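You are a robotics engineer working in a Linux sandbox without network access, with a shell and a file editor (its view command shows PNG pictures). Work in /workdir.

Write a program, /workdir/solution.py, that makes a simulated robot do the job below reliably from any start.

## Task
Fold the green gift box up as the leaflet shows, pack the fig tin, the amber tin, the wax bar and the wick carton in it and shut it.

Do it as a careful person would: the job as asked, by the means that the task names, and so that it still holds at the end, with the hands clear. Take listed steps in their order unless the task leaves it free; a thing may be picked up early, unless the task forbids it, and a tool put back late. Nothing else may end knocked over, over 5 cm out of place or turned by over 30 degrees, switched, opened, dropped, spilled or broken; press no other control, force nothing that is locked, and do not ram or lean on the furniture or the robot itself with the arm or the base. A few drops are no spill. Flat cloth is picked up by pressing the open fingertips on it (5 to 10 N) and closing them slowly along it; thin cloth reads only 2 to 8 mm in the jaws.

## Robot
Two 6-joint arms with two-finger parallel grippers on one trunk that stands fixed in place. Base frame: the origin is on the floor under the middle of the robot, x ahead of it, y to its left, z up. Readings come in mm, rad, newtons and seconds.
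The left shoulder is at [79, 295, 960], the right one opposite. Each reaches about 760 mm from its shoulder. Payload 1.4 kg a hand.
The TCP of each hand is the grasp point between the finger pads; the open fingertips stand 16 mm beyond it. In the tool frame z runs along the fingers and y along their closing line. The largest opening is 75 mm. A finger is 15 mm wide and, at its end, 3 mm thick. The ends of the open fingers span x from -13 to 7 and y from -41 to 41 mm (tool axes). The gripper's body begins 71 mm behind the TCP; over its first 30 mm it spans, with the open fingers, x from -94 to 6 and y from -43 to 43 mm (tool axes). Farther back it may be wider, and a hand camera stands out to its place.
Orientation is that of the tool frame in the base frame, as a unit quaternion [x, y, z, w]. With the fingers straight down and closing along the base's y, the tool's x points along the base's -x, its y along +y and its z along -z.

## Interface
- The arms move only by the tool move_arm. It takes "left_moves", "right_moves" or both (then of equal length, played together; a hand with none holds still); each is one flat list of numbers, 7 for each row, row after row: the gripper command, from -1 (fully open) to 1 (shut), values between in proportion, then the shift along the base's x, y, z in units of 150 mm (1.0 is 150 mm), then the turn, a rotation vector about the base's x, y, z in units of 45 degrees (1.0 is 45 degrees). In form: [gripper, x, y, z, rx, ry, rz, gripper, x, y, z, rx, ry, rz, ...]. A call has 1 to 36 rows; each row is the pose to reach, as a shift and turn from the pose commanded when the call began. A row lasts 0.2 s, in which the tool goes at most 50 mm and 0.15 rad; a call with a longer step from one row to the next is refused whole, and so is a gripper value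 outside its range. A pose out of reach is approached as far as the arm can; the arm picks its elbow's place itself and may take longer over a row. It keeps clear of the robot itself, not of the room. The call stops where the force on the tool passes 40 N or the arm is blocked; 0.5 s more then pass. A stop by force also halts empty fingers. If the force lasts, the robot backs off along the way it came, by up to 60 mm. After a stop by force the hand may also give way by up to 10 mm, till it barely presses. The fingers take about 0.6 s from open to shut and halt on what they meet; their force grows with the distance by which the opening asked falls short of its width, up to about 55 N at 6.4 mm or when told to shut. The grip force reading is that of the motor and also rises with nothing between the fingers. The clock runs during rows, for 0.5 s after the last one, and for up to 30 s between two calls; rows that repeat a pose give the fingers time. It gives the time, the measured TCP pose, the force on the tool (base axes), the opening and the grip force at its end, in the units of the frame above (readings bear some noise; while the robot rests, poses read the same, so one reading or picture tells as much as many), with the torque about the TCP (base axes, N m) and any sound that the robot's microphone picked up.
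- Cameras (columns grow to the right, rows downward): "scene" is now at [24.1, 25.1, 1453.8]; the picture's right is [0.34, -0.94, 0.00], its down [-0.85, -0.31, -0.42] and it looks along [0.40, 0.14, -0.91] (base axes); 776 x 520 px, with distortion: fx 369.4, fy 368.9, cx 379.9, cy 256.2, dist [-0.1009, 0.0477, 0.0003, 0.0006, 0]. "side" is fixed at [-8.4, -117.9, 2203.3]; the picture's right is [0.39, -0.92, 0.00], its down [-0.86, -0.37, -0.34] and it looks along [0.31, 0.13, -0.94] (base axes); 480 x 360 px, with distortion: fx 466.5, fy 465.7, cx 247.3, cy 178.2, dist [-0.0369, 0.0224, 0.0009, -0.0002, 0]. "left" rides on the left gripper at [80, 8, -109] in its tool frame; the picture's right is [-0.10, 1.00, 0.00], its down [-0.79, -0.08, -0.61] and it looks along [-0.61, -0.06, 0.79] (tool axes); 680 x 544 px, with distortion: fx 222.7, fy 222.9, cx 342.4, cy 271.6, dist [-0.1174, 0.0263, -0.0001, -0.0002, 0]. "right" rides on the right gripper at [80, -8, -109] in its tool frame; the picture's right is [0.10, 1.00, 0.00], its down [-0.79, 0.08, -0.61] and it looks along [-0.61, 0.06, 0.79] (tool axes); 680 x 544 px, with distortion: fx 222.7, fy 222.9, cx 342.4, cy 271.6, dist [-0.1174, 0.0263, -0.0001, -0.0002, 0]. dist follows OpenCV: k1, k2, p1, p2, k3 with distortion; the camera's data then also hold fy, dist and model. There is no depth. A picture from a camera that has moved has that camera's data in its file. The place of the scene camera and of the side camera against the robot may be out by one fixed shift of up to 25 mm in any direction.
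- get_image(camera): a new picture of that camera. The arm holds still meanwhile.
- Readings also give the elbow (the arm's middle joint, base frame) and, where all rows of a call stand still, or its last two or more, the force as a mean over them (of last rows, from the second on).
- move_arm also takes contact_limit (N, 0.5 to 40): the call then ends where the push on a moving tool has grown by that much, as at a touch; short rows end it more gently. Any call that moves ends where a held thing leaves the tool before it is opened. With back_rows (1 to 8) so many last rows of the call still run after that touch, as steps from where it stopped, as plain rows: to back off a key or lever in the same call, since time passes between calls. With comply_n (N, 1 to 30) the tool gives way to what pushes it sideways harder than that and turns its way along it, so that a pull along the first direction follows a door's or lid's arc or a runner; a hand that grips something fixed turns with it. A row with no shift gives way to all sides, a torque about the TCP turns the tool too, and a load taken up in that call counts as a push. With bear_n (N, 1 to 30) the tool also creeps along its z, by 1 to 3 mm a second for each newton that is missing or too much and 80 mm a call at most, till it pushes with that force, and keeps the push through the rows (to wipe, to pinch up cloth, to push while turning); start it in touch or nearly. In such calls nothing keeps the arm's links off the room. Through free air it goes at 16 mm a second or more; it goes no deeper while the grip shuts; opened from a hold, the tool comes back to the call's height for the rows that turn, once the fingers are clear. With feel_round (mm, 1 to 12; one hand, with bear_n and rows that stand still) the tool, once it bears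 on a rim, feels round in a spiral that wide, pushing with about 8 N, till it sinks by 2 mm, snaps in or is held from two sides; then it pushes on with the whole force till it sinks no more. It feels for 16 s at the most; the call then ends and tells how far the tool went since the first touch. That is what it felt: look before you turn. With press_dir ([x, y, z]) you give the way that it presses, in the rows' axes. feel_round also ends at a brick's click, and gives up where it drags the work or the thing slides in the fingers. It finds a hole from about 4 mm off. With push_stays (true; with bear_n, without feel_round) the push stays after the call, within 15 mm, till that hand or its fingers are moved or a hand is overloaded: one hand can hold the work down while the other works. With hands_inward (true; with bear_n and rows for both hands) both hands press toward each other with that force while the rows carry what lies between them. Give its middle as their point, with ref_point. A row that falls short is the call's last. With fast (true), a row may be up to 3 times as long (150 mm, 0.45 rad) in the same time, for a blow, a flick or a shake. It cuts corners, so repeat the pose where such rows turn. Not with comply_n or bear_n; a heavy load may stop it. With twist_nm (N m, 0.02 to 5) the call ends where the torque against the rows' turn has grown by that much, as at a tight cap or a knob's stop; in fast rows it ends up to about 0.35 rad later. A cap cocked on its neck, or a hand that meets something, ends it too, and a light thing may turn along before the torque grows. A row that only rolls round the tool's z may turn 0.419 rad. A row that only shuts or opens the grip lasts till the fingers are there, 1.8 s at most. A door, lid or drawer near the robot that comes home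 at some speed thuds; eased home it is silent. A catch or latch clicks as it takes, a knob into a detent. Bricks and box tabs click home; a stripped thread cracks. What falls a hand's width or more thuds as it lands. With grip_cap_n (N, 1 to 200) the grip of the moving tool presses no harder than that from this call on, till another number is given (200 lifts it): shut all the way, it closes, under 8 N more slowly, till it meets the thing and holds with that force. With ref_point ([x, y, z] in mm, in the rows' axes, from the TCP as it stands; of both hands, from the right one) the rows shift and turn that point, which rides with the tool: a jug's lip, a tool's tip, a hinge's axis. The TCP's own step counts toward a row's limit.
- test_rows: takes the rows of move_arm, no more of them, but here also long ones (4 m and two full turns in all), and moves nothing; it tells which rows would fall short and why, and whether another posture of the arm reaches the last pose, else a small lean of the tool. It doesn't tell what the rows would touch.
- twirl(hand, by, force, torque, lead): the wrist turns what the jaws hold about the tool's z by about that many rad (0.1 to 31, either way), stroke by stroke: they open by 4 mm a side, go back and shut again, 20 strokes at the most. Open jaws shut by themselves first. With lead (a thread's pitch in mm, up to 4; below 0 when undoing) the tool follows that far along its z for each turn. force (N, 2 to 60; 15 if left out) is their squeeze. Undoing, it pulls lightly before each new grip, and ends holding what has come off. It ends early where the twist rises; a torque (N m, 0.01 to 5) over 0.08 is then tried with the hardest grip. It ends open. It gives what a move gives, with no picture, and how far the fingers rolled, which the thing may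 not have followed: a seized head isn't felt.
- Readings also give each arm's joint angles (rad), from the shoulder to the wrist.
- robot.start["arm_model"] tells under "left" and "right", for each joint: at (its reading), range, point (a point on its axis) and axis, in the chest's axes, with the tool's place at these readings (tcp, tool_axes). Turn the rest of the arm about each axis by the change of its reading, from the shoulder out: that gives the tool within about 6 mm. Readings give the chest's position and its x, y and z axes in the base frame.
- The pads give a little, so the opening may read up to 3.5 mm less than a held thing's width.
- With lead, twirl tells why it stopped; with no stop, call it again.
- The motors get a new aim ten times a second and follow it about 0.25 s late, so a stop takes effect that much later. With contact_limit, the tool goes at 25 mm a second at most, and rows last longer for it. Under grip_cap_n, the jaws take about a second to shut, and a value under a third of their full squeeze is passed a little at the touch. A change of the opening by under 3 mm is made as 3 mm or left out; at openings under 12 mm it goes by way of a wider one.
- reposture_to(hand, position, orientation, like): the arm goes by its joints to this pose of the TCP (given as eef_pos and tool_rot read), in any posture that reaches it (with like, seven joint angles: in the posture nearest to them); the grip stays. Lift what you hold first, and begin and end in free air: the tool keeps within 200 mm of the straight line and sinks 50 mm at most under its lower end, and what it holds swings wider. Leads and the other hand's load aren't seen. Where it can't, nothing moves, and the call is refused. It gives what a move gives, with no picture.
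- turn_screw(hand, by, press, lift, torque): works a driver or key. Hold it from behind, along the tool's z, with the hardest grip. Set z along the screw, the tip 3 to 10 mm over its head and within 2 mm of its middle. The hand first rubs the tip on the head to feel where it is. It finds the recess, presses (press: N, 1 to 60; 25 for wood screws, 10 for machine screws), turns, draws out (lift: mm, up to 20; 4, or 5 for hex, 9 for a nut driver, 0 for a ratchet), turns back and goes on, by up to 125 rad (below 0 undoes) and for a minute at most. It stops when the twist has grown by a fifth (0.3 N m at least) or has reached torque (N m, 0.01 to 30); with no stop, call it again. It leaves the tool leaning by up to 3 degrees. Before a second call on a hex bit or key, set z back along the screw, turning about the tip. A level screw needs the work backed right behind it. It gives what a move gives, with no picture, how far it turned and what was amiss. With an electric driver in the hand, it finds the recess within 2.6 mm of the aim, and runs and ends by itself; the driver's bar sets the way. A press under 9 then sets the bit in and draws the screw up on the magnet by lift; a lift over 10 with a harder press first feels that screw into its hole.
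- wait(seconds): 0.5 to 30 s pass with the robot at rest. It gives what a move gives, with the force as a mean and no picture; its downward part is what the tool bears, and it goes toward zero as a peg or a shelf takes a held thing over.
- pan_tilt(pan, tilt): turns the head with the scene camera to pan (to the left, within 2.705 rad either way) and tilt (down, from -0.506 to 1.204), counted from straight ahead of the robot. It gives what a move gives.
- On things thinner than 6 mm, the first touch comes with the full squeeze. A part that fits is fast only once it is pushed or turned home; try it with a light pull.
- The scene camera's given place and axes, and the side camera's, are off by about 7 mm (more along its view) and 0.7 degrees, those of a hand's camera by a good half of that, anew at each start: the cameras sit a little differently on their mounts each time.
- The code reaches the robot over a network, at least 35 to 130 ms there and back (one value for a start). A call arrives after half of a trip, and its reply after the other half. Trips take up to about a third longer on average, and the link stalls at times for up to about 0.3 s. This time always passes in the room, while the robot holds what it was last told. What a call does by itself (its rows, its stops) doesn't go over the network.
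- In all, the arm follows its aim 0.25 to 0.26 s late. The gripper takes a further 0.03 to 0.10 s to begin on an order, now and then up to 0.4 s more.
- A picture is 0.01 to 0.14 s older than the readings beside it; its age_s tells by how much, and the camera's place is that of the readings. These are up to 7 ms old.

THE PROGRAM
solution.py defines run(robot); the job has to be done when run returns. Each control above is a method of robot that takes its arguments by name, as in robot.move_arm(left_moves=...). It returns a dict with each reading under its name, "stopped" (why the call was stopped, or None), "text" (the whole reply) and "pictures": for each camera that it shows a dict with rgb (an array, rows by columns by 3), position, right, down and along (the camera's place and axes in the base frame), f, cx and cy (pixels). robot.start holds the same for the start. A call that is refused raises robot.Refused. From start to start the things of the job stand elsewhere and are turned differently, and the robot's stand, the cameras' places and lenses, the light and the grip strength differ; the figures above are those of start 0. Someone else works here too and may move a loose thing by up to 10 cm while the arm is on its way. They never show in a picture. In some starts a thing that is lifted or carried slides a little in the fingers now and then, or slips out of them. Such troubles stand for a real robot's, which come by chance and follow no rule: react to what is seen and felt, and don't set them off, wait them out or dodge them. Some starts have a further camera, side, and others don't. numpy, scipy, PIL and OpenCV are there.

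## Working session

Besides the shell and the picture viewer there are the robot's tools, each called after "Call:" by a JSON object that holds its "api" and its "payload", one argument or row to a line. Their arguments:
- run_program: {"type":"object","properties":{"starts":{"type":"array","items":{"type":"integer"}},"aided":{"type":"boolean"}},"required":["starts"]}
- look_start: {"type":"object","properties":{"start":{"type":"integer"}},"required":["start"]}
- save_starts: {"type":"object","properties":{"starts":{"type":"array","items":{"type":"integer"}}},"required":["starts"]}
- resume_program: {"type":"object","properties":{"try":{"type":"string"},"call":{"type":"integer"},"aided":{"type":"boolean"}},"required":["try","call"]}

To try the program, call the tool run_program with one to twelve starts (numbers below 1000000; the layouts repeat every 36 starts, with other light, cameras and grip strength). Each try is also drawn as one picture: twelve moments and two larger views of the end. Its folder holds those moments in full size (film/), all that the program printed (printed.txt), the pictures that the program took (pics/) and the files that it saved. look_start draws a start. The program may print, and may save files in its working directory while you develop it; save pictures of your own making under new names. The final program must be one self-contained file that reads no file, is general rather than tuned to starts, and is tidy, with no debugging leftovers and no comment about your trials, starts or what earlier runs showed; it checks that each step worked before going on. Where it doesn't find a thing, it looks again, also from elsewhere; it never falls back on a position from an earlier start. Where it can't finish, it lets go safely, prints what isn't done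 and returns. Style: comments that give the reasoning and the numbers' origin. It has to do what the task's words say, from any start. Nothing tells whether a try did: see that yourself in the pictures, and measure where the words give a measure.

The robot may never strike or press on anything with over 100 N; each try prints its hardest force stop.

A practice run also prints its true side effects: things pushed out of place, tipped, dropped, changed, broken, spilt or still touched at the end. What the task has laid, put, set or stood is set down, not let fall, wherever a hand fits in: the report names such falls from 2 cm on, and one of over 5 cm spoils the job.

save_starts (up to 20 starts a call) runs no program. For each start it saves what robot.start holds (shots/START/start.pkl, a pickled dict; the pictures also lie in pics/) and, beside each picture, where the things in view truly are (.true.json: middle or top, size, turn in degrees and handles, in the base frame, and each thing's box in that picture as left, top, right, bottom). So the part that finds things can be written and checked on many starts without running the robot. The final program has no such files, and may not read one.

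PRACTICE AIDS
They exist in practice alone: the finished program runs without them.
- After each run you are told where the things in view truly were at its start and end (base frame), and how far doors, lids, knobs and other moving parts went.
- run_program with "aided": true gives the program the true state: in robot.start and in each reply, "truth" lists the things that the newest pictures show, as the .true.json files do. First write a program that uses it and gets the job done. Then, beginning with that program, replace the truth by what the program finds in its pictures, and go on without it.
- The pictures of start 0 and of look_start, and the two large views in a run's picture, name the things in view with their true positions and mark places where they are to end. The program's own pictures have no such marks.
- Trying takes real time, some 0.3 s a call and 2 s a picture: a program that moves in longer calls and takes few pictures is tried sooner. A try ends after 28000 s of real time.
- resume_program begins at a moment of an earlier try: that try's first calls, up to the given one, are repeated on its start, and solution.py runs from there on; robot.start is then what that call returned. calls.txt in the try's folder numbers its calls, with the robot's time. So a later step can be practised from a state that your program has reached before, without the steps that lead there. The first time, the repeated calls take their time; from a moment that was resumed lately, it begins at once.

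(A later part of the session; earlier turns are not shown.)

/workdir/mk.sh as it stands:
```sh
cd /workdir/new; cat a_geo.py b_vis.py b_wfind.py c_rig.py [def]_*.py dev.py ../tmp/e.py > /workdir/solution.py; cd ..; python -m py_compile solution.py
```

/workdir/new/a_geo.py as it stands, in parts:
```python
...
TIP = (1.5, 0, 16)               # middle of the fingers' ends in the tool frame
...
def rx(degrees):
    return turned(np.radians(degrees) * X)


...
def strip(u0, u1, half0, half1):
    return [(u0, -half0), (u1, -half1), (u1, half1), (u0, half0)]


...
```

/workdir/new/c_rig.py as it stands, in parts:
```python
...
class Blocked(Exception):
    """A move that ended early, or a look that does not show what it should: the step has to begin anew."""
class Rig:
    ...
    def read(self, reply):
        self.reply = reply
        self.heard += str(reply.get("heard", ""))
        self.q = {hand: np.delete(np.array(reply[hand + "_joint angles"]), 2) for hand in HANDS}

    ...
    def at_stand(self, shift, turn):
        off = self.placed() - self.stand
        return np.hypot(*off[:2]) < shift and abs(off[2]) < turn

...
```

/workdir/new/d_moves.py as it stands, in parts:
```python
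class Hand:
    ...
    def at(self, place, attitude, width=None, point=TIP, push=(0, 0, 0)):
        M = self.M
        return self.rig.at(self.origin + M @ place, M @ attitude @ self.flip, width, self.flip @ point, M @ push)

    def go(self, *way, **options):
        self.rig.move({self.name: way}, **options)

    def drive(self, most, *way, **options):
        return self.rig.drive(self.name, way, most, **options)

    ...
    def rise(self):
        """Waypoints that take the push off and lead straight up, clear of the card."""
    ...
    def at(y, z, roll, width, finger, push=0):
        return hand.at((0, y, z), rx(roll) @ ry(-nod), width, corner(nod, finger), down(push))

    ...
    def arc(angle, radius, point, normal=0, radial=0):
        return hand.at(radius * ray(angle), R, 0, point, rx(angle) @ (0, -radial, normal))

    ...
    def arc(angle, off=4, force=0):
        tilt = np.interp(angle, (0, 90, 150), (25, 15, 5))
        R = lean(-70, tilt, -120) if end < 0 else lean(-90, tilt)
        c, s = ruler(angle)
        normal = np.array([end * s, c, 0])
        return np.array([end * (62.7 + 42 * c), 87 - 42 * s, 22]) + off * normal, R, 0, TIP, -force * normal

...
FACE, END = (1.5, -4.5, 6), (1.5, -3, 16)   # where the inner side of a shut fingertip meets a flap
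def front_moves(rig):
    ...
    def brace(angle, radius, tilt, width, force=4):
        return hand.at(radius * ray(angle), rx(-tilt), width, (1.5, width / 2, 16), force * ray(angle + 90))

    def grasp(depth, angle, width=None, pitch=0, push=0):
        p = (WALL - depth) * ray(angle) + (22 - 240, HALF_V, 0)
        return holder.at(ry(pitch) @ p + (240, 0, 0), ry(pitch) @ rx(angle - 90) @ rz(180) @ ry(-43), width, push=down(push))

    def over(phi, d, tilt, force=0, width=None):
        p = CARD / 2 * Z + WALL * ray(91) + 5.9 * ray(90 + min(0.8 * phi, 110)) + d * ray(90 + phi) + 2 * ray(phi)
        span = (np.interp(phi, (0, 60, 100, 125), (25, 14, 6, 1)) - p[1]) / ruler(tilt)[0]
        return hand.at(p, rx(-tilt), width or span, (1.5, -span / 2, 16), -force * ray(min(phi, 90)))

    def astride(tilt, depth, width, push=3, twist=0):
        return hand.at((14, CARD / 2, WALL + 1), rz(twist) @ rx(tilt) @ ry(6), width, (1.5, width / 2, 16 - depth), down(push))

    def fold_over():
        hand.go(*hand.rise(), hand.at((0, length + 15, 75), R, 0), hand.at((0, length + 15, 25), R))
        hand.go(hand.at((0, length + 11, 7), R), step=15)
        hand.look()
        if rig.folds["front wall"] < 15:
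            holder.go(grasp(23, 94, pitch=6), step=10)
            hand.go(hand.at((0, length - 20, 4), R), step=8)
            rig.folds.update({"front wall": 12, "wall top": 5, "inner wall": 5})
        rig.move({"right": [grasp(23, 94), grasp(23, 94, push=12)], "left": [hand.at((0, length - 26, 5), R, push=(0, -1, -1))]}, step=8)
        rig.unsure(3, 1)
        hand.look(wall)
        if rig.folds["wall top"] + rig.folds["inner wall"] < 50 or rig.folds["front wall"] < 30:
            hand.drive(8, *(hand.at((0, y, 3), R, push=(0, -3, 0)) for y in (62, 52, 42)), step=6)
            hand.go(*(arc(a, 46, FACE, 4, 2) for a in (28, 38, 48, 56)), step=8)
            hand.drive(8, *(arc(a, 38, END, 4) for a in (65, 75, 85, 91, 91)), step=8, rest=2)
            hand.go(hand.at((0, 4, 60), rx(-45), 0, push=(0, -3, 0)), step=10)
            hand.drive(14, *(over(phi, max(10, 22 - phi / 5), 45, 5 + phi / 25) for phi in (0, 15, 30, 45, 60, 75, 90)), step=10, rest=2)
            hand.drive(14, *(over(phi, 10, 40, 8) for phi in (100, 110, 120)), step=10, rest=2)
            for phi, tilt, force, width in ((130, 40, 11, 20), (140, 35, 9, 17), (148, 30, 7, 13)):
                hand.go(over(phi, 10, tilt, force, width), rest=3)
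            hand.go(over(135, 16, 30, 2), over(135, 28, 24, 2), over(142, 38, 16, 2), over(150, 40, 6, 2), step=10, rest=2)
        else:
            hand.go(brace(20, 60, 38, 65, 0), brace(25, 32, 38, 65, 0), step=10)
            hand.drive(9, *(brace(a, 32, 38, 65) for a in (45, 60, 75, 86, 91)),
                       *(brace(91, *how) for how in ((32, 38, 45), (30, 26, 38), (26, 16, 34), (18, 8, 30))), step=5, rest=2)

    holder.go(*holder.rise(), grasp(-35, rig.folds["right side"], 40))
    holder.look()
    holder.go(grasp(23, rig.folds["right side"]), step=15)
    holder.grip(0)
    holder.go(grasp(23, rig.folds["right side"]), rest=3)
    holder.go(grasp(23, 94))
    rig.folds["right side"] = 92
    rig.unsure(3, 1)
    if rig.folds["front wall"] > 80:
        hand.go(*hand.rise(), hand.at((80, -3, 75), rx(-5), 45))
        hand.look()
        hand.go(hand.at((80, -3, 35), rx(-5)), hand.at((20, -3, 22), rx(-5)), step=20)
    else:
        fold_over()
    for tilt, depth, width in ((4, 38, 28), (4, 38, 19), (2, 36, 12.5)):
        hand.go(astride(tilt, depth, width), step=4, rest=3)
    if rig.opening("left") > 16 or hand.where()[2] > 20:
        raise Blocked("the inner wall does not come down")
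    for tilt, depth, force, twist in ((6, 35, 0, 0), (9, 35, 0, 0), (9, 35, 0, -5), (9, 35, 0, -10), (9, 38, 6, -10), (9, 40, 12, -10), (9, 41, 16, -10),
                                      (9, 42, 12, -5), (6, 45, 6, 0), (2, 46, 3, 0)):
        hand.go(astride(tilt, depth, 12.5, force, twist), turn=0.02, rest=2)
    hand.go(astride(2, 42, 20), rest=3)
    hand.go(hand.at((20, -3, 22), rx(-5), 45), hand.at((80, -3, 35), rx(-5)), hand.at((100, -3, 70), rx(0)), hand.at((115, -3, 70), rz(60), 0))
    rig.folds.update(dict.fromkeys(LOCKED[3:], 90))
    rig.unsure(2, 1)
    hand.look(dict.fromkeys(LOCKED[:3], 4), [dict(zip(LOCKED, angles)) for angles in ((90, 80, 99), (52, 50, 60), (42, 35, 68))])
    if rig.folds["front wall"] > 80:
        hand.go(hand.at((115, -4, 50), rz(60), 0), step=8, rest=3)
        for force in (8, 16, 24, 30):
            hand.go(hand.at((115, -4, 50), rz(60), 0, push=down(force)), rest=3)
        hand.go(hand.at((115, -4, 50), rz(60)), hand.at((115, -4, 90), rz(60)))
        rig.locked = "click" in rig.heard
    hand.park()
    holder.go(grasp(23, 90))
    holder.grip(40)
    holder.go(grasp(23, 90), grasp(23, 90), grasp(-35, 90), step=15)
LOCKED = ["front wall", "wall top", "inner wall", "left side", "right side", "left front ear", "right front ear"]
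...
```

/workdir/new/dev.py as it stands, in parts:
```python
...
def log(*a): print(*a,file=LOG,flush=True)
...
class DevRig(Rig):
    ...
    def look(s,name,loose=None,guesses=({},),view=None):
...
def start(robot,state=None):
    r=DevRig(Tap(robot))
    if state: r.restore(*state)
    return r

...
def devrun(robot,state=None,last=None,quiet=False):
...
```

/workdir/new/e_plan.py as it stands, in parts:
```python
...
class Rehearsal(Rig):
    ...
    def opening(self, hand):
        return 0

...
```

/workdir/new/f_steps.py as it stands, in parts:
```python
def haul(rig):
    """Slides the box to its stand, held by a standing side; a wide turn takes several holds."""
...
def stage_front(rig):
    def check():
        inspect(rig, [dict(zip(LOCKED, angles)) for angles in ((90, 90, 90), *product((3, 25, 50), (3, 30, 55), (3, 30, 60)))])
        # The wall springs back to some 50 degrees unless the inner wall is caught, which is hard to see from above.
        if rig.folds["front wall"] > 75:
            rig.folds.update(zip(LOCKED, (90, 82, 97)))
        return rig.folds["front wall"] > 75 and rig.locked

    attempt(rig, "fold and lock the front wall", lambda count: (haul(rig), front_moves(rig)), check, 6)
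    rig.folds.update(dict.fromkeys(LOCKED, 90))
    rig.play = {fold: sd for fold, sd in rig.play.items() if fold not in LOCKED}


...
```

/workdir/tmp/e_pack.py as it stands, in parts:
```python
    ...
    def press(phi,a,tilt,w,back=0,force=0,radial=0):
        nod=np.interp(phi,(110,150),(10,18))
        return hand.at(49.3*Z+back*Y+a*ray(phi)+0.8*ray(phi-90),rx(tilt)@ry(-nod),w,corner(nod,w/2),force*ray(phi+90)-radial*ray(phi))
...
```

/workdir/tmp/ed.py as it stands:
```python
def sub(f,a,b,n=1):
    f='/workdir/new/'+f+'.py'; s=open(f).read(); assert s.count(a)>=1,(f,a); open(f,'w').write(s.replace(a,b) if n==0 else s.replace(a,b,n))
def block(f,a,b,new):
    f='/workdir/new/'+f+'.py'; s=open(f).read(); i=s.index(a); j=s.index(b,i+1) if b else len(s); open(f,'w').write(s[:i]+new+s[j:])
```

```bash
cd /workdir; cat tmp/t44.py; python tmp/t44.py 115; python tmp/t44.py 114; cat U; cat R; ls runs | tail -30
```

```text
import re,glob,sys
for f in sorted(sum((glob.glob(f'runs/{r}*/log.txt') for r in sys.argv[1:]),[])):
    t=open(f).read()
    for m in re.finditer(r'TRY fold and lock the front wall (\d)(.*?)=> fold and lock the front wall (\w+)',t,re.S):
        rows=re.findall(r' l \[(-\d+) -[45]\d (\d+)\] is \[(-\d+) (-\d+) (-?\d+)\] F.*? w([\d.]+) g(\d+).*?TIP \[([-\d.]+) ([\d.]+)\] \[[\d.]+ ([\d.]+)',m[2])
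        rows=[r for r in rows if float(r[5])<21]
        if rows and (float(rows[2%len(rows)][8])>3 or len(sys.argv)<3): print(f[5:8],f[14:16].strip('/'),m[1],m[3][0],' '.join('%s/%.0f'%(r[7][2:],float(r[9])) for r in rows),'| z',' '.join(r[4] for r in rows),'| g',max(int(r[6]) for r in rows), re.findall(r'STOP.*(left|right) hand\): the force',m[2]))
115 24 0 T 9.5/78 5.4/72 5.5/71 0.0/72 0.0/72 0.1/74 0.1/76 0.0/77 0.1/78 0.0/80 9.9/81 9.8/81 8.8/81 | z 5 6 6 7 7 8 6 5 4 4 4 3 6 | g 21 []
115 25 0 T 8.9/77 8.8/78 8.9/78 8.9/79 0.0/79 0.0/80 0.0/80 0.0/80 0.0/81 9.9/82 9.5/83 9.4/83 8.9/83 | z 5 5 13 14 14 14 13 12 11 4 4 4 7 | g 14 []
115 26 0 T 7.6/82 8.9/80 8.9/81 9.5/82 0.1/82 0.0/82 0.1/83 0.1/83 0.1/83 0.0/83 9.9/83 9.8/83 8.9/83 | z 7 5 13 14 14 14 13 12 10 7 3 3 6 | g 13 []
115 27 0 T 9.0/80 8.9/80 8.8/81 9.3/82 0.1/82 0.1/82 0.1/83 0.1/83 0.1/83 0.0/83 9.7/83 9.7/83 8.9/83 | z 6 7 13 13 13 13 13 12 11 10 4 4 6 | g 12 []
115 28 0 F 9.9/80 8.9/81 | z 9 10 | g 4 ['right']
115 28 1 T 8.9/83 8.9/83 8.9/83 9.7/84 0.0/84 0.0/84 0.0/84 0.0/84 0.0/84 0.0/84 9.7/84 9.7/84 8.9/84 | z 6 5 12 13 13 13 11 9 7 6 3 2 5 | g 12 []
115 29 1 T 9.4/79 6.1/71 6.5/71 8.9/72 0.1/74 0.0/75 0.0/75 0.0/76 0.0/77 0.1/78 9.4/79 9.4/79 8.9/79 | z 9 10 10 13 13 13 12 10 9 7 3 4 5 | g 12 []
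115 30 0 F 8.7/80 8.2/71 8.1/71 9.9/72 0.0/72 0.1/72 0.1/72 0.1/72 0.1/72 0.1/72 9.8/72 9.7/72 7.1/72 | z 10 8 14 14 14 14 12 11 10 10 4 4 7 | g 12 []
115 31 0 T 1.2/77 8.9/76 8.9/77 0.0/79 0.0/80 0.1/80 0.0/80 0.1/81 0.0/81 0.1/82 9.5/82 8.9/82 8.9/82 | z 6 8 13 14 14 14 13 12 10 10 4 4 7 | g 14 []
115 32 0 F 8.9/78 8.9/79 8.9/79 9.8/79 0.0/78 0.0/78 0.0/78 0.0/79 0.0/80 | z 6 7 13 14 14 14 13 13 5 | g 36 ['left']
115 32 1 T 8.9/80 8.9/80 8.8/80 9.2/81 0.1/81 0.0/81 0.0/81 0.1/81 0.1/82 0.1/82 9.1/82 9.2/82 8.9/82 | z 6 6 12 12 12 12 11 9 6 6 3 2 4 | g 13 []
115 33 0 T 1.2/77 8.9/76 8.8/77 0.0/78 0.0/79 0.0/79 0.0/80 0.0/80 0.0/80 0.1/81 9.2/82 8.9/82 8.9/82 | z 6 8 14 13 13 14 12 11 10 11 3 4 6 | g 13 []
115 34 0 T 8.9/81 8.8/81 8.9/81 8.9/82 0.1/82 0.1/82 0.1/83 0.1/83 0.1/83 0.1/83 9.6/83 9.6/83 8.9/83 | z 6 5 12 14 13 13 12 11 11 11 4 3 7 | g 13 []
115 35 0 T 2.0/74 6.0/71 6.5/71 0.1/74 0.1/74 0.0/75 0.0/75 0.1/75 0.1/76 0.0/77 0.0/78 0.0/78 8.9/78 | z 7 7 8 8 8 8 7 7 6 6 6 5 8 | g 13 []
114 11 0 T 8.9/78 8.9/79 8.9/79 0.1/80 0.1/81 0.0/81 0.0/81 0.1/82 0.1/83 8.9/83 8.9/83 8.9/83 | z 7 14 14 14 14 12 11 9 10 3 3 6 | g 12 []
114 12 0 T 0.4/77 7.2/71 8.2/71 0.0/72 0.1/73 0.1/74 0.0/76 0.0/77 0.0/77 9.9/78 9.8/79 9.9/79 8.9/79 | z 9 9 10 11 11 11 6 5 5 6 6 6 7 | g 36 []
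114 13 0 T 8.9/81 8.9/82 8.9/82 9.2/83 0.0/84 0.0/84 0.0/84 0.0/84 0.0/84 0.0/84 0.0/84 9.9/84 8.9/84 | z 6 5 14 14 14 14 13 12 11 10 2 2 5 | g 17 []
114 15 0 T 7.9/82 5.9/72 8.0/72 8.6/72 0.1/74 0.1/74 0.0/75 0.0/75 0.1/76 0.1/77 9.9/78 9.7/78 8.9/78 | z 8 7 12 12 12 13 11 10 9 10 5 5 7 | g 14 []
114 17 0 T 9.2/80 8.8/76 8.9/77 9.3/78 0.0/79 0.0/79 0.0/80 0.0/80 0.0/80 0.0/81 0.0/83 0.0/83 8.9/83 | z 8 7 14 15 14 15 14 14 14 9 4 4 5 | g 16 []
114 19 0 T 9.9/78 7.5/72 7.1/72 9.9/72 0.1/72 0.0/73 0.0/73 0.0/75 0.0/77 0.0/78 9.8/80 9.8/80 8.8/80 | z 9 8 12 12 12 12 10 9 8 8 3 3 6 | g 11 []
114 20 0 T 0.1/77 5.6/71 5.9/71 9.2/73 0.0/75 0.0/76 0.0/76 0.0/77 0.0/78 0.0/79 9.4/79 9.4/79 8.9/80 | z 9 9 10 12 12 12 11 10 7 4 4 3 6 | g 11 []
114 21 0 F 8.1/81 6.1/72 6.4/72 9.6/72 | z 9 8 10 10 | g 9 ['right']
114 21 1 F 1.0/70 5.6/72 7.6/71 9.2/72 0.0/72 0.1/72 0.1/72 0.1/72 0.1/72 0.0/71 9.9/71 0.0/71 9.9/72 | z 7 6 11 12 12 11 11 11 7 6 5 4 6 | g 12 []
114 21 2 T 2.4/74 6.2/72 6.6/72 9.6/72 0.1/72 0.1/72 0.1/71 0.1/71 0.1/71 0.0/72 0.0/74 0.0/75 8.9/75 | z 7 7 10 11 12 11 10 10 6 5 4 4 7 | g 14 []
114 22 0 T 1.2/76 8.7/71 7.5/72 9.6/72 0.1/72 0.1/72 0.0/72 0.1/73 0.0/75 0.0/76 9.9/78 9.7/78 8.9/78 | z 7 7 13 13 13 13 12 10 8 8 4 4 6 | g 15 []
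114 23 0 T 8.6/71 6.7/72 6.6/72 8.1/71 8.1/71 0.1/73 0.1/74 0.1/74 0.1/75 9.6/78 9.4/78 9.3/79 8.9/79 | z 9 6 11 11 12 12 10 9 9 3 4 3 6 | g 13 []
#!/bin/sh
# U run from to [width]
awk "/$2/,/$3/" runs/$1*/log.txt | sed "s/ w0.0 g[34].//; s/^ \. //; s/\['stops so far[^']*'\]//" | grep -v "left the tool" | cut -c1-${4:-125}
#!/bin/sh
# R run : short report of a batch
for d in runs/${1}_*; do echo "== $d $(grep -E '^END' $d/log.txt | cut -c1-110)"; grep -E "^(TRY.* [1-9] call|BLOCKED)" $d/log.txt | cut -c1-70 | awk '{printf "%s; ",$0} END{if(NR)print ""}' | cut -c1-${2:-420}; grep -oE "the [a-z ]+ leant on[^']*" $d/log.txt | sort | uniq -c | head -3; grep FINAL $d/log.txt | sed 's/[lr][fb]e=[0-9]* //g; s/[lr]s=[0-9]* //g' | cut -c1-170; done
112_start13
112_start14
112_start15
112_start16
112_start17
112_start18
112_start6
113_start13
114_start11
114_start12
114_start13
114_start15
114_start17
114_start19
114_start20
114_start21
114_start22
114_start23
115_start24
115_start25
115_start26
115_start27
115_start28
115_start29
115_start30
115_start31
115_start32
115_start33
115_start34
115_start35
```

```bash
cd /workdir; sed -n 1,255p new/a_geo.py
```

```text
import re
from collections import namedtuple
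from contextlib import suppress
from copy import copy
from itertools import product

import cv2
import numpy as np
from scipy.optimize import least_squares
from scipy.spatial import cKDTree
from scipy.spatial.distance import cdist
from scipy.spatial.transform import Rotation

# Lengths are in mm, forces in N, the folds' and the tool's angles in degrees, joints in rad.
HANDS = ("left", "right")
OTHER = {"left": "right", "right": "left"}
SIDE = {"left": 1, "right": -1}
X, Y, Z = np.eye(3)
TABLE = 740.0                    # height of the table top
DOWN = np.diag([-1.0, 1, -1])    # tool axes with the fingers straight down, closing along y
TIP = (1.5, 0, 16)               # middle of the fingers' ends in the tool frame
EYE = (80, 0, -109)              # about where a hand's camera is


class Unfinished(Exception):
    """A step that cannot be got done."""


def turned(vector):
    """Matrix of a rotation vector (rad)."""
    return cv2.Rodrigues(np.array(vector, float))[0]


def turn_of(matrix):
    """Rotation vector (rad) of a matrix."""
    return Rotation.from_matrix(matrix).as_rotvec()


def rx(degrees):
    return turned(np.radians(degrees) * X)


def ry(degrees):
    return turned(np.radians(degrees) * Y)


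def rz(degrees):
    return turned(np.radians(degrees) * Z)


def heading(degrees):
    return rz(degrees)[:, 0]


def wrap(degrees, period=360):
    return (degrees + period / 2) % period - period / 2


def lean(azimuth, tilt, yaw=0):
    """Attitude of a hand that is turned by yaw and whose fingers point tilt off plumb toward azimuth."""
    return turned(np.radians(tilt) * heading(azimuth - 90)) @ rz(yaw)


def ruler(degrees):
    """Cosine and sine of an angle."""
    return heading(degrees)[:2]


# ---------------------------------------------------------------- arms

# Link lengths and joint ranges are those of robot.start["arm_model"]; the left arm mirrors the right.
SHOULDER = np.array([60, -300, 960.0])
WRIST_TO_TCP = np.array([44, 0, 166.3])
UPPER_ARM, FOREARM = 264.0, np.array([245, 0, 60.0])
TOOL_AT_ZERO = np.array([[0, 0, 1], [0, 1, 0], [-1, 0, 0.0]])
MIRROR = np.diag([1.0, -1, 1])
JOINT_LOW = np.array([-2.583, -1.536, 0.035, -1.536, 0.035, -2.059])
JOINT_HIGH = np.array([3.019, 2.059, 3.054, 1.536, 3.107, 2.059])
STRETCHED = 0.54                 # the elbow's angle 6 mm short of the arm's full length


def chain(hand, q):
    """TCP, tool axes, a point on each joint's axis and these axes."""
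    A = turned(q[0] * Z)
    pitch = q[1] + q[2] - np.pi / 2
    shoulder = SHOULDER + 20 * A[:, 0]
    elbow = shoulder + A @ turned(q[1] * Y)[:, 2] * UPPER_ARM
    wrist = elbow + A @ turned(pitch * Y) @ FOREARM
    B = A @ turned((pitch + q[3]) * Y)
    knuckle = wrist + 74 * B[:, 0]
    R = B @ turned((np.pi / 2 - q[4]) * Z) @ turned(q[5] * X) @ TOOL_AT_ZERO
    p = knuckle + R @ WRIST_TO_TCP
    points = np.array([SHOULDER, shoulder, elbow, wrist, knuckle, knuckle])
    axes = np.array([Z, A[:, 1], A[:, 1], A[:, 1], -B[:, 2], R[:, 2]])
    if hand == "left":
        return MIRROR @ p, MIRROR @ R @ MIRROR, points @ MIRROR, -axes @ MIRROR
    return p, R, points, axes


def forward(hand, q):
    return chain(hand, q)[:2]


def inverse(hand, p, R):
    """Joint angles for a pose of the TCP, or None where the arm is too short."""
    if hand == "left":
        p, R = MIRROR @ p, MIRROR @ R @ MIRROR
    w = p - R @ WRIST_TO_TCP - SHOULDER
    q1 = np.arctan2(w[1], w[0])
    A = turned(q1 * Z)
    z = A.T @ R[:, 2]
    q5 = np.pi / 2 - np.arcsin(np.clip(z[1], -1, 1))
    pitch = np.arctan2(-z[2], z[0])
    pitch += 2 * np.pi * (pitch < -np.pi / 2)
    M = (A @ turned(pitch * Y) @ turned((np.pi / 2 - q5) * Z)).T @ R @ TOOL_AT_ZERO.T
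    out, up = np.hypot(w[0], w[1]) - 20 - 74 * np.cos(pitch), w[2] + 74 * np.sin(pitch)
    span, fore = np.hypot(out, up), np.linalg.norm(FOREARM)
    c = (UPPER_ARM ** 2 + fore ** 2 - span ** 2) / (2 * UPPER_ARM * fore)
    if abs(c) > 1:
        return None
    q2 = np.arctan2(out, up) - np.arccos((UPPER_ARM ** 2 + span ** 2 - fore ** 2) / (2 * UPPER_ARM * span))
    q3 = np.pi - np.arccos(c) + np.arctan2(FOREARM[2], FOREARM[0])
    return np.array([q1, q2, q3, pitch - (q2 + q3 - np.pi / 2), q5, np.arctan2(M[2, 1], M[1, 1])])


# Corners of the gripper's racks and body, of its camera and of the wrist, in the tool frame.
HULL = np.array([(x, y, z) for xs, half, zs in (((-80, 6), 50, (-55, -71)), ((-94, 6), 43, (-71, -101)),
                                                ((65, 95), 22, (-95, -125)), ((-74, -14), 30, (-166, -200)))
                 for x in np.linspace(*xs, 3) for y in (-half, 0, half) for z in zs], float)
# Corners of a finger, counted from its pad, and of the racks that the fingers run on.
FINGER = np.array([(x, y, z) for z, xs, thick in ((17, (-4, 7), 4), (-13, (-26, 7), 10), (-55, (-55, 7), 28)) for x in xs for y in (-1, thick)], float)
RACKS = HULL[:18]


def room(hand, q):
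    """How far (mm) the hand stays off what the robot keeps clear of by itself, as test_rows shows it:
    the plate that the arms stand on, the shoulders, and (but for the camera) the trunk."""
    p, R = forward(hand, q)
    x, y, z = (p + HULL @ R.T).T
    return min(np.maximum(x - 176, z - 878).min(),
               np.maximum(np.hypot(x - SHOULDER[0], np.abs(y) + SHOULDER[1]) - 76, z - 1060).min(),
               np.maximum(x - 144, np.abs(y) - 136)[HULL[:, 0] < 50].min())


def bones(hand, q):
    """Points along the forearm, the wrist and the gripper."""
    p, R, points, _ = chain(hand, q)
    joints = points[2], points[3], points[4], p + R @ (-44, 0, -80)
    return np.concatenate([np.linspace(a, b, n) for a, b, n in zip(joints, joints[1:], (10, 4, 4))])


def leeway(q):
    """How far (rad) the nearest joint is from its end; below zero a pose is out of reach."""
    # The last bit of the elbow's bend brings the hand little nearer, and counts half.
    return -9.0 if q is None else min((q - JOINT_LOW).min(), q[2] - STRETCHED, ((JOINT_HIGH - q) * (1, 1, 0.5, 1, 1, 1)).min())


# ---------------------------------------------------------------- the blank

# The box's frame: origin on the table under the middle of the floor, u toward the lid, v to the
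# left, z up. The outlines are measured on the flat blank.
CARD = 1.5
HALF_U, HALF_V, WALL = 65.5, 86.2, 48.6


def panel(parent, pivot, axis, outline, flip=1):
    outline = np.array(outline, float)[::flip] * [1, flip]
    return parent, np.array([pivot[0], flip * pivot[1], 0.0]), np.array([flip * axis[0], axis[1], 0.0]), outline


def strip(u0, u1, half0, half1):
    return [(u0, -half0), (u1, -half1), (u1, half1), (u0, half0)]


# name: the panel that it hangs on, a point of the crease, the axis that folds it inward, outline
PANELS = {
    "floor": panel(None, (0, 0), (0, 0), strip(-HALF_U, HALF_U, HALF_V, HALF_V)),
    "front wall": panel("floor", (-HALF_U, 0), (0, 1), strip(-114.1, -HALF_U, HALF_V, HALF_V)),
    "wall top": panel("front wall", (-114.1, 0), (0, 1), strip(-120, -114.1, 84, 84)),
    "inner wall": panel("wall top", (-120, 0), (0, 1), [
        (-165.8, -81.2), (-120, -84), (-120, 84), (-165.8, 81.2), (-165.8, 65), (-168, 63), (-168, 31),
        (-165.8, 29), (-165.8, -29), (-168, -31), (-168, -63), (-165.8, -65)]),
    "back wall": panel("floor", (HALF_U, 0), (0, -1), strip(HALF_U, 114, 84.5, 84.5)),
    "lid": panel("back wall", (114, 0), (0, -1), strip(114, 237.2, 82.1, 82.1)),
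    "flap": panel("lid", (237.2, 0), (0, -1), strip(237.2, 277.3, 77, 65.5)),
}
for _hand, _flip in SIDE.items():
    PANELS[_hand + " side"] = panel("floor", (0, HALF_V), (1, 0), [
        (-62.7, HALF_V), (62.7, HALF_V), (62.7, 135.1), (-62.7, 135.1)], _flip)
    PANELS[_hand + " front ear"] = panel(_hand + " side", (-62.7, 0), (0, 1), [
        (-121, 90), (-62.7, 90), (-62.7, 133.5), (-103.5, 133.5), (-121, 124.2)], _flip)
    PANELS[_hand + " back ear"] = panel(_hand + " side", (62.7, 0), (0, -1), [
        (62.7, 90), (117, 90), (117, 124.2), (99.5, 133.4), (62.7, 133.4)], _flip)
    PANELS[_hand + " wing"] = panel("lid", (0, 82.1), (1, 0), [
        (120.5, 82.1), (231.4, 82.1), (215.3, 122.7), (167, 122.7), (150, 115.5), (137, 106.3), (125.5, 93)], _flip)
FOLDS = list(PANELS)[1:]


def frames(folds):
    """For each panel, the turn and shift that take its flat outline to its place in the box's frame."""
    out = {"floor": (np.eye(3), CARD / 2 * Z)}
    for name in FOLDS:
        parent, pivot, axis, _ = PANELS[name]
        (R0, t0), R = out[parent], turned(np.radians(folds.get(name, 0)) * axis)
        out[name] = R0 @ R, R0 @ (pivot - R @ pivot) + t0
    return out


def hangs_on(name, fold):
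    return name is not None and (name == fold or hangs_on(PANELS[name][0], fold))


def within(outline, points):
    a, b = outline, np.roll(outline, -1, 0)
    x, y = points[:, :1], points[:, 1:2]
    with np.errstate(all="ignore"):
        crossed = ((a[:, 1] > y) != (b[:, 1] > y)) & (x < (b - a)[:, 0] * (y - a[:, 1]) / (b - a)[:, 1] + a[:, 0])
    return crossed.sum(1) % 2 == 1


def sample_rims(step=4.0):
    """Points along all outlines: their panel, place, direction, and whether the card is cut there."""
    rows = []
    for name, (*_, outline) in PANELS.items():
        for a, b in zip(outline, np.roll(outline, -1, 0)):
            length = np.linalg.norm(b - a)
            n = int((length - 3) / step)
            rows += [(name, (*a + (b - a) * (1.5 + (i + 0.5) * (length - 3) / n) / length, 0), (*(b - a) / length, 0))
                     for i in range(n)]
    names, points, along = (np.array(column) for column in zip(*rows))
    beyond = points + 0.2 * np.cross(along, Z)
    creased = np.zeros(len(names), bool)
    for name, (parent, *_, outline) in PANELS.items():
        joined = [n for n in PANELS if n == parent or PANELS[n][0] == name]
        creased |= np.isin(names, joined) & within(outline, beyond)
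    return names, points, along, ~creased


RIM_PANEL, RIM_POINT, RIM_ALONG, RIM_CUT = sample_rims()


def sight_lines(placed, eye, points, own=None):
    """Whether the rays from the eye through the points meet card: before the point, and anywhere."""
    rays = points - eye
    before, anywhere = np.zeros((2, len(points)), bool)
    for name, (R, t) in placed.items():
        e, d = (eye - t) @ R, rays @ R
        with np.errstate(all="ignore"):
            s = -e[2] / d[:, 2]
        met = within(PANELS[name][3], e + d * s[:, None]) & (s > 0) & (own != name)
        anywhere |= met
        before |= met & ((1 - s) * np.linalg.norm(rays, axis=1) > 2)
    return before, anywhere
```

```bash
cd /workdir; ./U 115_start30 "TRY fold and lock the front wall 0" "TRY fold and lock the front wall 2" 170 | head -120
```

```text
TRY fold and lock the front wall 0 call 154
155  r [22 -103 82] is [23 -104 79] F [1 0 2] w40.6 g0  
   look 156 r  156/187 [2 -2 0] box [380 41] -88 off [-10 5 -1] 1.1 lbe=99(91) OFF
157  r [22 -92 25] is [23 -93 23] F [-1 -0 3] w40.6 g0  
158  r [22 -92 25] is [23 -91 24] F [-0 -0 2] w1.6 g60  rs=77 BOX[387 36 741 -89 0]
159  r [22 -84 26] is [21 -82 28] F [0 -3 1] w1.6 g60  rs=92 BOX[391 38 744 -89 1]
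160  l [-181 -60 25] is [-181 -62 25] F [0 -0 1]  
161  l [-177 -60 7] is [-176 -63 6] F [-0 -1 2]  
   look 162 l  228/247 [0 -2 -1] box [384 42] -89 off [-7 4 -4] -0.0 tilt 1 lbe=98(91) OFF
163  r [26 -84 48] is [28 -86 45] F [-1 1 -2] w1.6 g60  bw=2 fw=-2 BOX[389 34 760 -90 6]
164  l [-146 -60 4] is [-150 -59 2] F [-5 -1 0]  fw=0 BOX[390 26 757 -91 5]
165  r [22 -84 26] is [31 -84 22] F [8 -3 18] w1.6 g60  bw=0 fw=10 iw=8 wt=9 BOX[396 28 741 -90 0]
165  l [-140 -60 5] is [-146 -57 1] F [-5 2 0]  
   look 166 l  221/250 [-6 -4 0] box [385 35] -89 off [-11 7 -1] 0.6 fw=10(10) lbe=97(91) iw=8(8) wt=8(9) OFF
167  l [-127 -60 3] is [-131 -63 3] F [-5 -2 2]  fw=13 iw=15 wt=23
168  l [-117 -60 3] is [-116 -62 4] F [-3 -3 2]  wt=40
169  l [-107 -60 3] is [-112 -61 3] F [-7 1 2]  wt=45
170  l [-89 -60 27] is [-90 -61 28] F [-4 0 -1]  fw=53 iw=4 wt=20
171  l [-84 -60 33] is [-83 -61 32] F [-3 2 -2]  fw=64
172  l [-78 -60 35] is [-78 -61 34] F [-4 2 -3]  fw=73
173  l [-71 -60 36] is [-70 -61 35] F [-4 -1 -2]  fw=85
174  l [-67 -60 36] is [-67 -61 35] F [-4 1 -1]  fw=90
175  l [-67 -60 36] is [-67 -61 35] F [-4 0 -1]  
176  l [-69 -60 60] is [-68 -61 61] F [1 3 -1]  fw=87
177  l [-79 -60 65] is [-74 -62 66] F [0 -1 -2] w33.2 g0  wt=23
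178  l [-74 -60 60] is [-71 -63 63] F [-2 0 3] w38.2 g0  wt=26
179  l [-70 -60 55] is [-69 -63 58] F [-2 -1 3] w41.2 g0  fw=90 iw=6 wt=28
180  l [-68 -60 50] is [-66 -62 54] F [-2 -0 5] w41.4 g1  iw=8 wt=34
181  l [-66 -60 47] is [-63 -63 52] F [-2 -1 6] w38.4 g1  iw=10 wt=40
182  l [-63 -60 44] is [-60 -63 46] F [-2 2 6] w38.6 g2  iw=12 lfe=93 wt=54
183  l [-61 -60 41] is [-59 -63 43] F [-1 -0 7] w34.8 g2  wt=64
184  l [-60 -60 41] is [-59 -63 42] F [-2 0 4] w30.0 g2  iw=15 wt=74
185  l [-59 -60 39] is [-58 -63 41] F [-3 -1 10] w27.8 g5  iw=17
187  l [-58 -60 38] is [-60 -63 40] F [-4 0 11] w23.6 g5  iw=26 wt=76
189  l [-58 -60 36] is [-61 -63 38] F [-6 0 16] w19.8 g6  iw=32 wt=84 BOX[398 29 741 -90 0]
191  l [-59 -60 36] is [-61 -61 38] F [-4 3 8] w16.8 g7  lfe=90 wt=99
192  l [-59 -60 36] is [-62 -62 38] F [-4 1 7] w14.0 g12  iw=47
193  l [-52 -60 12] is [-54 -62 11] F [-3 -3 4] w27.6 g1  iw=54
194  l [-55 -50 11] is [-57 -61 9] F [-3 -4 3] w27.6 g1  iw=60
196  l [-59 -50 11] is [-61 -58 10] F [2 2 2] w18.8 g7  TIP [-48.7 3.5] [90.6 79.9 86.9]
198  l [-61 -50 14] is [-64 -54 8] F [2 2 -2] w12.8 g0  TIP [-58.2 3.3] [89.7 71.4 106.6] BOX[400 29 741 -90 0]
199  l [-64 -50 14] is [-65 -50 14] F [-3 -2 1] w12.8 g0  TIP [-58.1 3.3] [89.7 71.4 106.4]
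200  l [-66 -50 14] is [-67 -50 14] F [-4 -4 0] w12.6 g2  TIP [-59.9 3.2] [89.9 71.5 108.5]
201  l [-66 -50 14] is [-68 -49 14] F [-5 -4 2] w13.2 g6  TIP [-60.0 3.2] [89.9 71.6 108.5]
202  l [-66 -50 14] is [-68 -46 14] F [-4 -1 2] w14.2 g12  TIP [-60.1 3.2] [90.0 71.6 108.6] BOX[401 28 741 -92 0]
203  l [-67 -50 11] is [-67 -47 12] F [-2 4 8] w14.2 g12  TIP [-60.1 3.2] [90.0 71.6 108.6]
204  l [-67 -50 9] is [-67 -46 11] F [-3 2 13] w14.2 g12  TIP [-60.1 3.2] [90.0 71.6 108.6]
205  l [-67 -50 8] is [-67 -46 10] F [-2 3 17] w14.2 g12  TIP [-60.1 3.2] [90.0 71.6 108.6]
206  l [-67 -50 7] is [-67 -46 10] F [-1 1 8] w13.0 g6  TIP [-60.1 3.2] [89.9 71.5 108.7]
208  l [-65 -51 4] is [-67 -46 4] F [2 5 4] w12.0 g0  TIP [-59.8 3.2] [89.8 71.6 108.3]
209  l [-62 -51 4] is [-65 -47 4] F [2 4 2] w12.0 g0  TIP [-59.7 3.2] [89.8 71.6 108.2]
210  l [-58 -50 8] is [-59 -51 7] F [-3 -3 0] w20.2 g0  TIP [-57.1 3.4] [89.6 71.5 105.1]
211  l [-62 55 70] is [-64 55 66] F [2 5 0]  TIP [-56.7 3.4] [89.5 71.5 104.7]
   look 212 l  142/144 [2 -10 -1] box [392 38] -90 off [-9 10 -0] 1.7 fw=88(90) iw=99(105) wt=81(72) OFF
213  l [-61 55 50] is [-61 56 51] F [-2 -5 1]  TIP [-56.7 3.4] [89.5 71.7 104.4]
214  l [-61 55 50] is [-62 56 49] F [0 0 10]  TIP [-56.6 3.4] [89.5 72.0 104.0]
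215  l [-61 55 50] is [-61 56 48] F [0 0 17]  TIP [-56.6 3.3] [89.5 72.4 103.6]
216  l [-61 55 50] is [-62 53 44] F [0 1 24]  TIP [-56.5 3.3] [89.5 72.6 103.3]
217  l [-61 55 50] is [-62 52 42] F [-0 1 28]  TIP [-56.5 3.3] [89.4 72.8 103.1]
218  l [-61 55 90] is [-61 55 89] F [1 -1 -2]  TIP [-56.3 3.4] [89.4 71.9 103.8]
219  l [-187 -34 115] is [-187 -35 113] F [1 3 -1]  TIP [-56.1 3.4] [89.4 71.8 103.6]
220  r [22 -86 26] is [25 -86 23] F [-0 3 -1] w1.6 g60  TIP [-56.0 3.5] [89.4 71.8 103.5] BOX[400 30 742 -92 0]
221  r [22 -86 84] is [24 -88 81] F [0 0 -2] w39.6 g0  TIP [-56.0 3.5] [89.4 71.8 103.5]
222  r [262 -32 115] is [264 -36 114] F [-1 -4 0] w39.6 g0  TIP [-56.0 3.5] [89.4 71.8 103.5]
   look 223 s  383/404  box [392 37] -91 off [-8 7 -0] 1.5 fw=88(89) iw=90(104) wt=90(72) OFF
  => fold and lock the front wall False | ls=88 rfe=90 lfe=90 rs=90 lbe=91 fw=89 rbe=91 wt=72 iw=104
TRY fold and lock the front wall 1 call 223
224  l [-0 85 79] is [1 85 80] F [-2 -2 -0] w40.0 g0  TIP [-56.0 3.5] [89.4 71.8 103.5]
   look 225 l  217/242 [-1 -3 -1] box [393 37] -91 off [-7 7 -0] 1.3 iw=97(104) wt=82(72) OFF
226  l [0 86 21] is [-1 85 18] F [1 2 1] w40.0 g0  TIP [-56.0 3.5] [89.4 71.8 103.5]
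227  l [0 86 21] is [-0 86 18] F [0 -0 1] w1.6 g60  fw=52 iw=64 ls=91 wt=54
228  l [-7 73 21] is [-5 73 19] F [1 2 1] w1.6 g60  BOX[389 33 741 -89 0]
229  l [-0 86 79] is [-0 86 73] F [1 -0 -2] w39.6 g0  ls=88
   look 230 l  173/291 [0 1 0] box [379 40] -88 off [-10 7 -0] 1.1 fw=90(52) iw=97(64) wt=82(54) OFF
231  l [-185 -14 115] is [-184 -15 115] F [0 4 -0] w39.6 g0  
232  r [22 -83 84] is [21 -83 82] F [1 1 1] w39.6 g0  rs=88
   look 233 r  200/245 [1 -1 1] box [379 41] -88 off [-10 8 -0] 0.8 fw=90(52) iw=97(64) wt=82(54) OFF
234  r [22 -86 26] is [23 -90 23] F [1 1 1] w39.6 g0  
235  r [22 -86 26] is [23 -90 22] F [-0 1 1] w1.6 g60  rs=90 BOX[384 33 741 -90 0]
236  r [22 -84 26] is [20 -83 26] F [1 -4 2] w1.6 g60  BOX[389 37 744 -90 1]
237  l [-62 20 75] is [-61 19 74] F [-3 -6 -1] w43.6 g0  
   look 238 l  117/180 [2 -2 1] box [382 43] -88 off [-7 6 -3] 1.6 tilt 1 fw=90(52) iw=97(63) wt=82(54) OFF
239  l [-62 -40 22] is [-71 6 37] F [-3 6 6] w43.8 g2  fw=24 iw=61 lfe=87 ls=91 wt=69 BOX[390 35 742 -89 0]
240  l [-55 -50 11] is [-77 1 30] F [-8 4 13] w28.8 g4  iw=52 wt=79
242  l [-59 -50 11] is [-56 -37 12] F [-1 2 3] w20.2 g0  fw=5 iw=94 lfe=89 ls=86 wt=84
243  l [-61 -50 14] is [-59 -46 8] F [2 5 1] w12.2 g0  fw=10 iw=100
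244  l [-64 -50 14] is [-61 -54 11] F [-3 -1 1] w12.4 g0  fw=12
245  l [-66 -50 14] is [-63 -55 11] F [-4 -4 1] w12.4 g0  
246  l [-66 -50 14] is [-65 -54 12] F [-3 -3 1] w12.2 g0  
247  l [-66 -50 14] is [-67 -54 12] F [-1 1 1] w12.4 g1  
248  l [-67 -50 11] is [-67 -55 8] F [-0 1 6] w12.4 g1  fw=7
249  l [-67 -50 9] is [-66 -55 5] F [-1 -0 11] w12.6 g3  fw=0
250  l [-67 -50 8] is [-65 -55 3] F [0 1 14] w12.6 g4  
251  l [-67 -50 7] is [-67 -54 4] F [1 1 8] w12.4 g0  
252  l [-65 -51 4] is [-65 -53 5] F [2 4 6] w12.4 g1  
253  l [-62 -51 4] is [-64 -54 6] F [0 3 4] w12.4 g1  
254  l [-58 -50 8] is [-57 -55 9] F [-3 -2 2] w20.4 g0  fw=10
255  l [-62 55 70] is [-59 50 65] F [3 5 0]  fw=15 iw=64 wt=57 BOX[392 36 743 -90 1]
   look 256 l  174/206 [2 -7 0] box [387 45] -89 off [-5 9 -2] 1.3 tilt 1 fw=40(15) iw=63(64) wt=34(57) OFF
257  l [-180 -24 136] is [-176 -28 133] F [0 3 0]  
258  r [22 -86 26] is [23 -89 23] F [-1 3 -2] w1.6 g60  BOX[393 35 741 -91 0]
259  r [22 -86 84] is [23 -89 82] F [-1 -0 -1] w39.6 g0  rs=88
260  r [269 -34 136] is [270 -38 135] F [-2 -3 -0] w39.6 g0  
   look 261 s  437/470  box [384 44] -90 off [-9 9 -0] 1.3 fw=21(15) iw=78(64) wt=42(57) OFF
  => fold and lock the front wall False | ls=86 rfe=89 lfe=89 rs=88 lbe=91 fw=15 rbe=91 wt=57 iw=64
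TRY fold and lock the front wall 2 call 261
```

```bash
cd /workdir; cat > tmp/t45.py <<'E'
import re,glob,sys
for f in sorted(sum((glob.glob(f'runs/{r}*/log.txt') for r in sys.argv[1:]),[])):
    t=open(f).read()
    for m in re.finditer(r'TRY fold and lock the front wall (\d)(.*?)=> fold and lock the front wall (\w+)',t,re.S):
        body=m[2]; pre=body.split('TIP')[0]
        wts=[int(x) for l in pre.split('\n') if l.startswith(' .') for x in re.findall(r'wt=(\d+)',l)]
        iws=[int(x) for l in pre.split('\n') if l.startswith(' .') for x in re.findall(r'iw=(\d+)',l)]
        rows=re.findall(r' l \[(-\d+) -[45]\d (\d+)\] is \[(-\d+) (-\d+) (-?\d+)\] F.*? w([\d.]+) g(\d+).*?TIP \[([-\d.]+) ([\d.]+)\] \[[\d.]+ ([\d.]+)',body)
        rows=[r for r in rows if float(r[5])<21]
        click=re.findall(r'SOUND (\d+)',body); press=re.findall(r' \. (\d+)  l \[-6\d 55 50\]',body)
        if rows and wts: print(f[5:8],f[14:16].strip('/'),m[1],m[3][0],'wt',wts[-6:],'iw',iws[-5:],' '.join('%s/%.0f'%(r[7][2:],float(r[9])) for r in (rows[1],rows[-1])),[int(c)-int(press[0]) for c in click] if press else click)
E
python tmp/t45.py 112 114 115
```

```text
114 11 0 T wt [69, 72, 75, 98, 100, 85] iw [25, 41, 50, 57, 79] 8.9/79 8.9/83 [-6]
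114 12 0 T wt [32, 38, 47, 67, 78, 99] iw [23, 33, 48, 53, 58] 7.2/71 8.9/79 [1]
114 13 0 T wt [36, 45, 60, 70, 73, 99] iw [18, 40, 51, 53, 58] 8.9/82 8.9/84 [-13]
114 15 0 T wt [61, 70, 73, 74, 99, 84] iw [27, 29, 38, 51, 76] 5.9/72 8.9/78 [1]
114 17 0 T wt [76, 94, 96, 98, 95, 98] iw [24, 37, 57, 58, 62] 8.8/76 8.9/83 [-5]
114 19 0 T wt [66, 73, 74, 84, 99, 90] iw [29, 22, 54, 52, 70] 7.5/72 8.8/80 [1]
114 20 0 T wt [61, 67, 71, 99, 101, 100] iw [24, 29, 46, 52, 57] 5.6/71 8.9/80 [1]
114 21 0 F wt [70, 72, 74, 94, 98, 90] iw [25, 45, 52, 53, 67] 6.1/72 9.6/72 []
114 21 1 F wt [62, 66] iw [64, 75] 5.6/72 9.9/72 []
114 21 2 T wt [55, 58, 67] iw [63, 65, 77] 6.2/72 8.9/75 [2]
114 22 0 T wt [72, 74, 76, 96, 100, 98] iw [32, 35, 45, 51, 61] 8.7/71 8.9/78 [1]
114 23 0 T wt [36, 47, 59, 71, 76, 99] iw [14, 34, 48, 52, 57] 6.7/72 8.9/79 [1]
115 24 0 T wt [49, 59, 72, 74, 90, 99] iw [40, 48, 53, 56, 61] 5.4/72 8.8/81 [1]
115 25 0 T wt [41, 50, 66, 73, 75, 99] iw [29, 38, 49, 52, 60] 8.8/78 8.9/83 [-5]
115 26 0 T wt [38, 48, 62, 74, 75, 100] iw [26, 35, 47, 52, 58] 8.9/80 8.9/83 [-10]
115 27 0 T wt [55, 66, 73, 75, 88, 99] iw [38, 42, 46, 52, 58] 8.9/80 8.9/83 [-10]
115 28 0 F wt [46, 56, 68, 71, 73, 100] iw [15, 25, 47, 51, 56] 8.9/81 8.9/81 []
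115 29 1 T wt [63, 71, 74, 98, 92, 98] iw [27, 32, 34, 54, 59] 6.1/71 8.9/79 [1]
115 30 0 F wt [54, 64, 74, 76, 84, 99] iw [26, 32, 47, 54, 60] 8.2/71 7.1/72 []
115 31 0 T wt [67, 70, 73, 98, 100, 85] iw [13, 16, 22, 53, 72] 8.9/76 8.9/82 [1]
115 32 0 F wt [73, 75, 91, 96, 93, 96] iw [46, 51, 53, 57, 62] 8.9/79 0.0/80 []
115 33 0 T wt [45, 59, 67, 73, 98, 100] iw [40, 44, 50, 53, 58] 8.9/76 8.9/82 [1]
115 34 0 T wt [46, 59, 78, 79, 92, 99] iw [19, 23, 43, 51, 58] 8.8/81 8.9/83 [-10]
115 35 0 T wt [42, 52, 65, 73, 76, 99] iw [23, 38, 50, 53, 59] 6.0/71 8.9/78 [1]
```

```bash
cd /workdir; python - <<'E'
import sys; sys.path.insert(0,'tmp')
from ed import *
sub('d_moves','''            rig.folds.update({"front wall": 12, "wall top": 5, "inner wall": 5})
''','''            rig.folds.update({fold: max(rig.folds[fold], angle) for fold, angle in zip(wall, (12, 5, 5))})
''')
block('d_moves','''        if rig.folds["wall top"] + rig.folds["inner wall"] < 50 or''','''    holder.go(*holder.rise(), grasp(-35''','''        creased = rig.folds["wall top"] + rig.folds["inner wall"] > 50
        if not creased or rig.folds["front wall"] < 30:
            hand.drive(8, *(hand.at((0, y, 3), R, push=(0, -3, 0)) for y in (62, 52, 42)), step=6)
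            hand.go(*(arc(a, 46, FACE, 4, 2) for a in (28, 38, 48, 56)), step=8)
            hand.drive(8, *(arc(a, 38, END, 4) for a in (65, 75, 85, 91, 91)), step=8, rest=2)
            if creased:
                hand.go(*(arc(a, 38, END) for a in (70, 50, 30)), hand.at((0, 74, 5), R), step=10)
        if creased:
            hand.go(brace(20, 60, 38, 65, 0), brace(25, 32, 38, 65, 0), step=10)
            hand.drive(9, *(brace(a, 32, 38, 65) for a in (45, 60, 75, 86, 91)),
                       *(brace(91, *how) for how in ((32, 38, 45), (30, 26, 38), (26, 16, 34), (18, 8, 30))), step=5, rest=2)
        else:
            hand.go(hand.at((0, 4, 60), rx(-45), 0, push=(0, -3, 0)), step=10)
            hand.drive(14, *(over(phi, max(10, 22 - phi / 5), 45, 5 + phi / 25) for phi in (0, 15, 30, 45, 60, 75, 90)), step=10, rest=2)
            hand.drive(14, *(over(phi, 10, 40, 8) for phi in (100, 110, 120)), step=10, rest=2)
            for phi, tilt, force, width in ((130, 40, 11, 20), (140, 35, 9, 17), (148, 30, 7, 13)):
                hand.go(over(phi, 10, tilt, force, width), rest=3)
            hand.go(over(135, 16, 30, 2), over(135, 28, 24, 2), over(142, 38, 16, 2), over(150, 40, 6, 2), step=10, rest=2)

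    def stands():
        hand.look(dict.fromkeys(wall, 4), [dict(zip(wall, angles)) for angles in ((90, 80, 99), (52, 50, 60), (42, 35, 68))])
        return rig.folds["front wall"] > 80

''')
block('d_moves','''    if rig.folds["front wall"] > 80:
        hand.go(*hand.rise(), hand.at((80, -3, 75)''','''    hand.go(astride(2, 42, 20), rest=3)''','''    if rig.folds["front wall"] > 80:
        hand.go(*hand.rise(), hand.at((80, -3, 75), rx(-5), 45))
    if rig.folds["front wall"] > 80 and stands():
        hand.go(hand.at((80, -3, 35), rx(-5)), hand.at((20, -3, 22), rx(-5)), step=20)
    else:
        fold_over()
    for tilt, depth, width, force in ((4, 38, 28, 3), (4, 38, 19, 3), (2, 26, 19, 0), (2, 26, 12.5, 0)):
        hand.go(astride(tilt, depth, width, force), step=4, rest=3)
    if rig.opening("left") > 16:
        raise Blocked("the inner wall does not come down")
    for tilt, depth, force, twist in ((4, 29, 3, 0), (6, 32, 4, 0), (8, 35, 5, 0), (9, 38, 7, -2), (10, 40, 10, -6), (10, 42, 12, -9), (9, 43, 10, -4), (6, 45, 6, 0), (2, 46, 3, 0)):
        hand.go(astride(tilt, depth, 12.5, force, twist), step=1.5, turn=0.02, rest=2)
''')
sub('d_moves','''    hand.look(dict.fromkeys(LOCKED[:3], 4), [dict(zip(LOCKED, angles)) for angles in ((90, 80, 99), (52, 50, 60), (42, 35, 68))])
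    if rig.folds["front wall"] > 80:
''','''    if stands():
''')
sub('f_steps','lambda count: (haul(rig), front_moves(rig))','lambda count: (rig.at_stand(25, 8) or haul(rig), front_moves(rig))')
s=open('new/dev.py').read()
s+='''
def pick(robot,*states):
    for run,call in states:
        for l in open(glob.glob(f'/workdir/runs/{run}*/calls.txt')[0]):
            w=l.split()
            if w and w[0]==str(call) and abs(float(w[1])-robot.start['t'])<0.06: return run,str(call)
    raise SystemExit('no state %s'%robot.start['t'])
'''
open('new/dev.py','w').write(s)
E
head -3 runs/115_start30/calls.txt; sed -n 153,157p runs/115_start30/calls.txt
cat > tmp/e.py <<'E'
def run(robot): devrun(robot,pick(robot,('115_start30',154),('115_start24',154),('115_start35',155),('114_start21',158),('114_start23',148),('114_start22',0)),'front')
E
sh mk.sh; grep "TRY fold and lock" runs/114_start22/log.txt runs/114_start1[259]/log.txt runs/114_start20/log.txt runs/115_start29/log.txt
```

```text
1 1.2 s reposture_to
2 2.6 s reposture_to
3 3.8 s pan_tilt
153 315.3 s get_image
154 319.4 s move_arm
155 323.6 s move_arm
156 323.6 s get_image
157 325.3 s move_arm
runs/114_start22/log.txt:TRY fold and lock the front wall 0 call 154
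runs/114_start12/log.txt:TRY fold and lock the front wall 0 call 131
runs/114_start15/log.txt:TRY fold and lock the front wall 0 call 155
runs/114_start19/log.txt:TRY fold and lock the front wall 0 call 166
runs/114_start20/log.txt:TRY fold and lock the front wall 0 call 143
runs/115_start29/log.txt:TRY fold and lock the front wall 0 call 173
runs/115_start29/log.txt:TRY fold and lock the front wall 1 call 191
```

```bash
cd /workdir; cat > tmp/e.py <<'E'
def run(robot): devrun(robot,pick(robot,('115_start30',154),('115_start24',154),('115_start35',155),('114_start21',158),('114_start23',148),('114_start22',154)),'front')
E
sh mk.sh; for r in 115_start30:154 115_start24:154 115_start35:155 114_start21:158 114_start23:148 114_start22:154; do grep "^${r#*:} " runs/${r%:*}/calls.txt; done
```

```text
154 319.4 s move_arm
154 320.1 s move_arm
155 330.7 s move_arm
158 347.1 s move_arm
148 312.3 s move_arm
154 328.8 s move_arm
```

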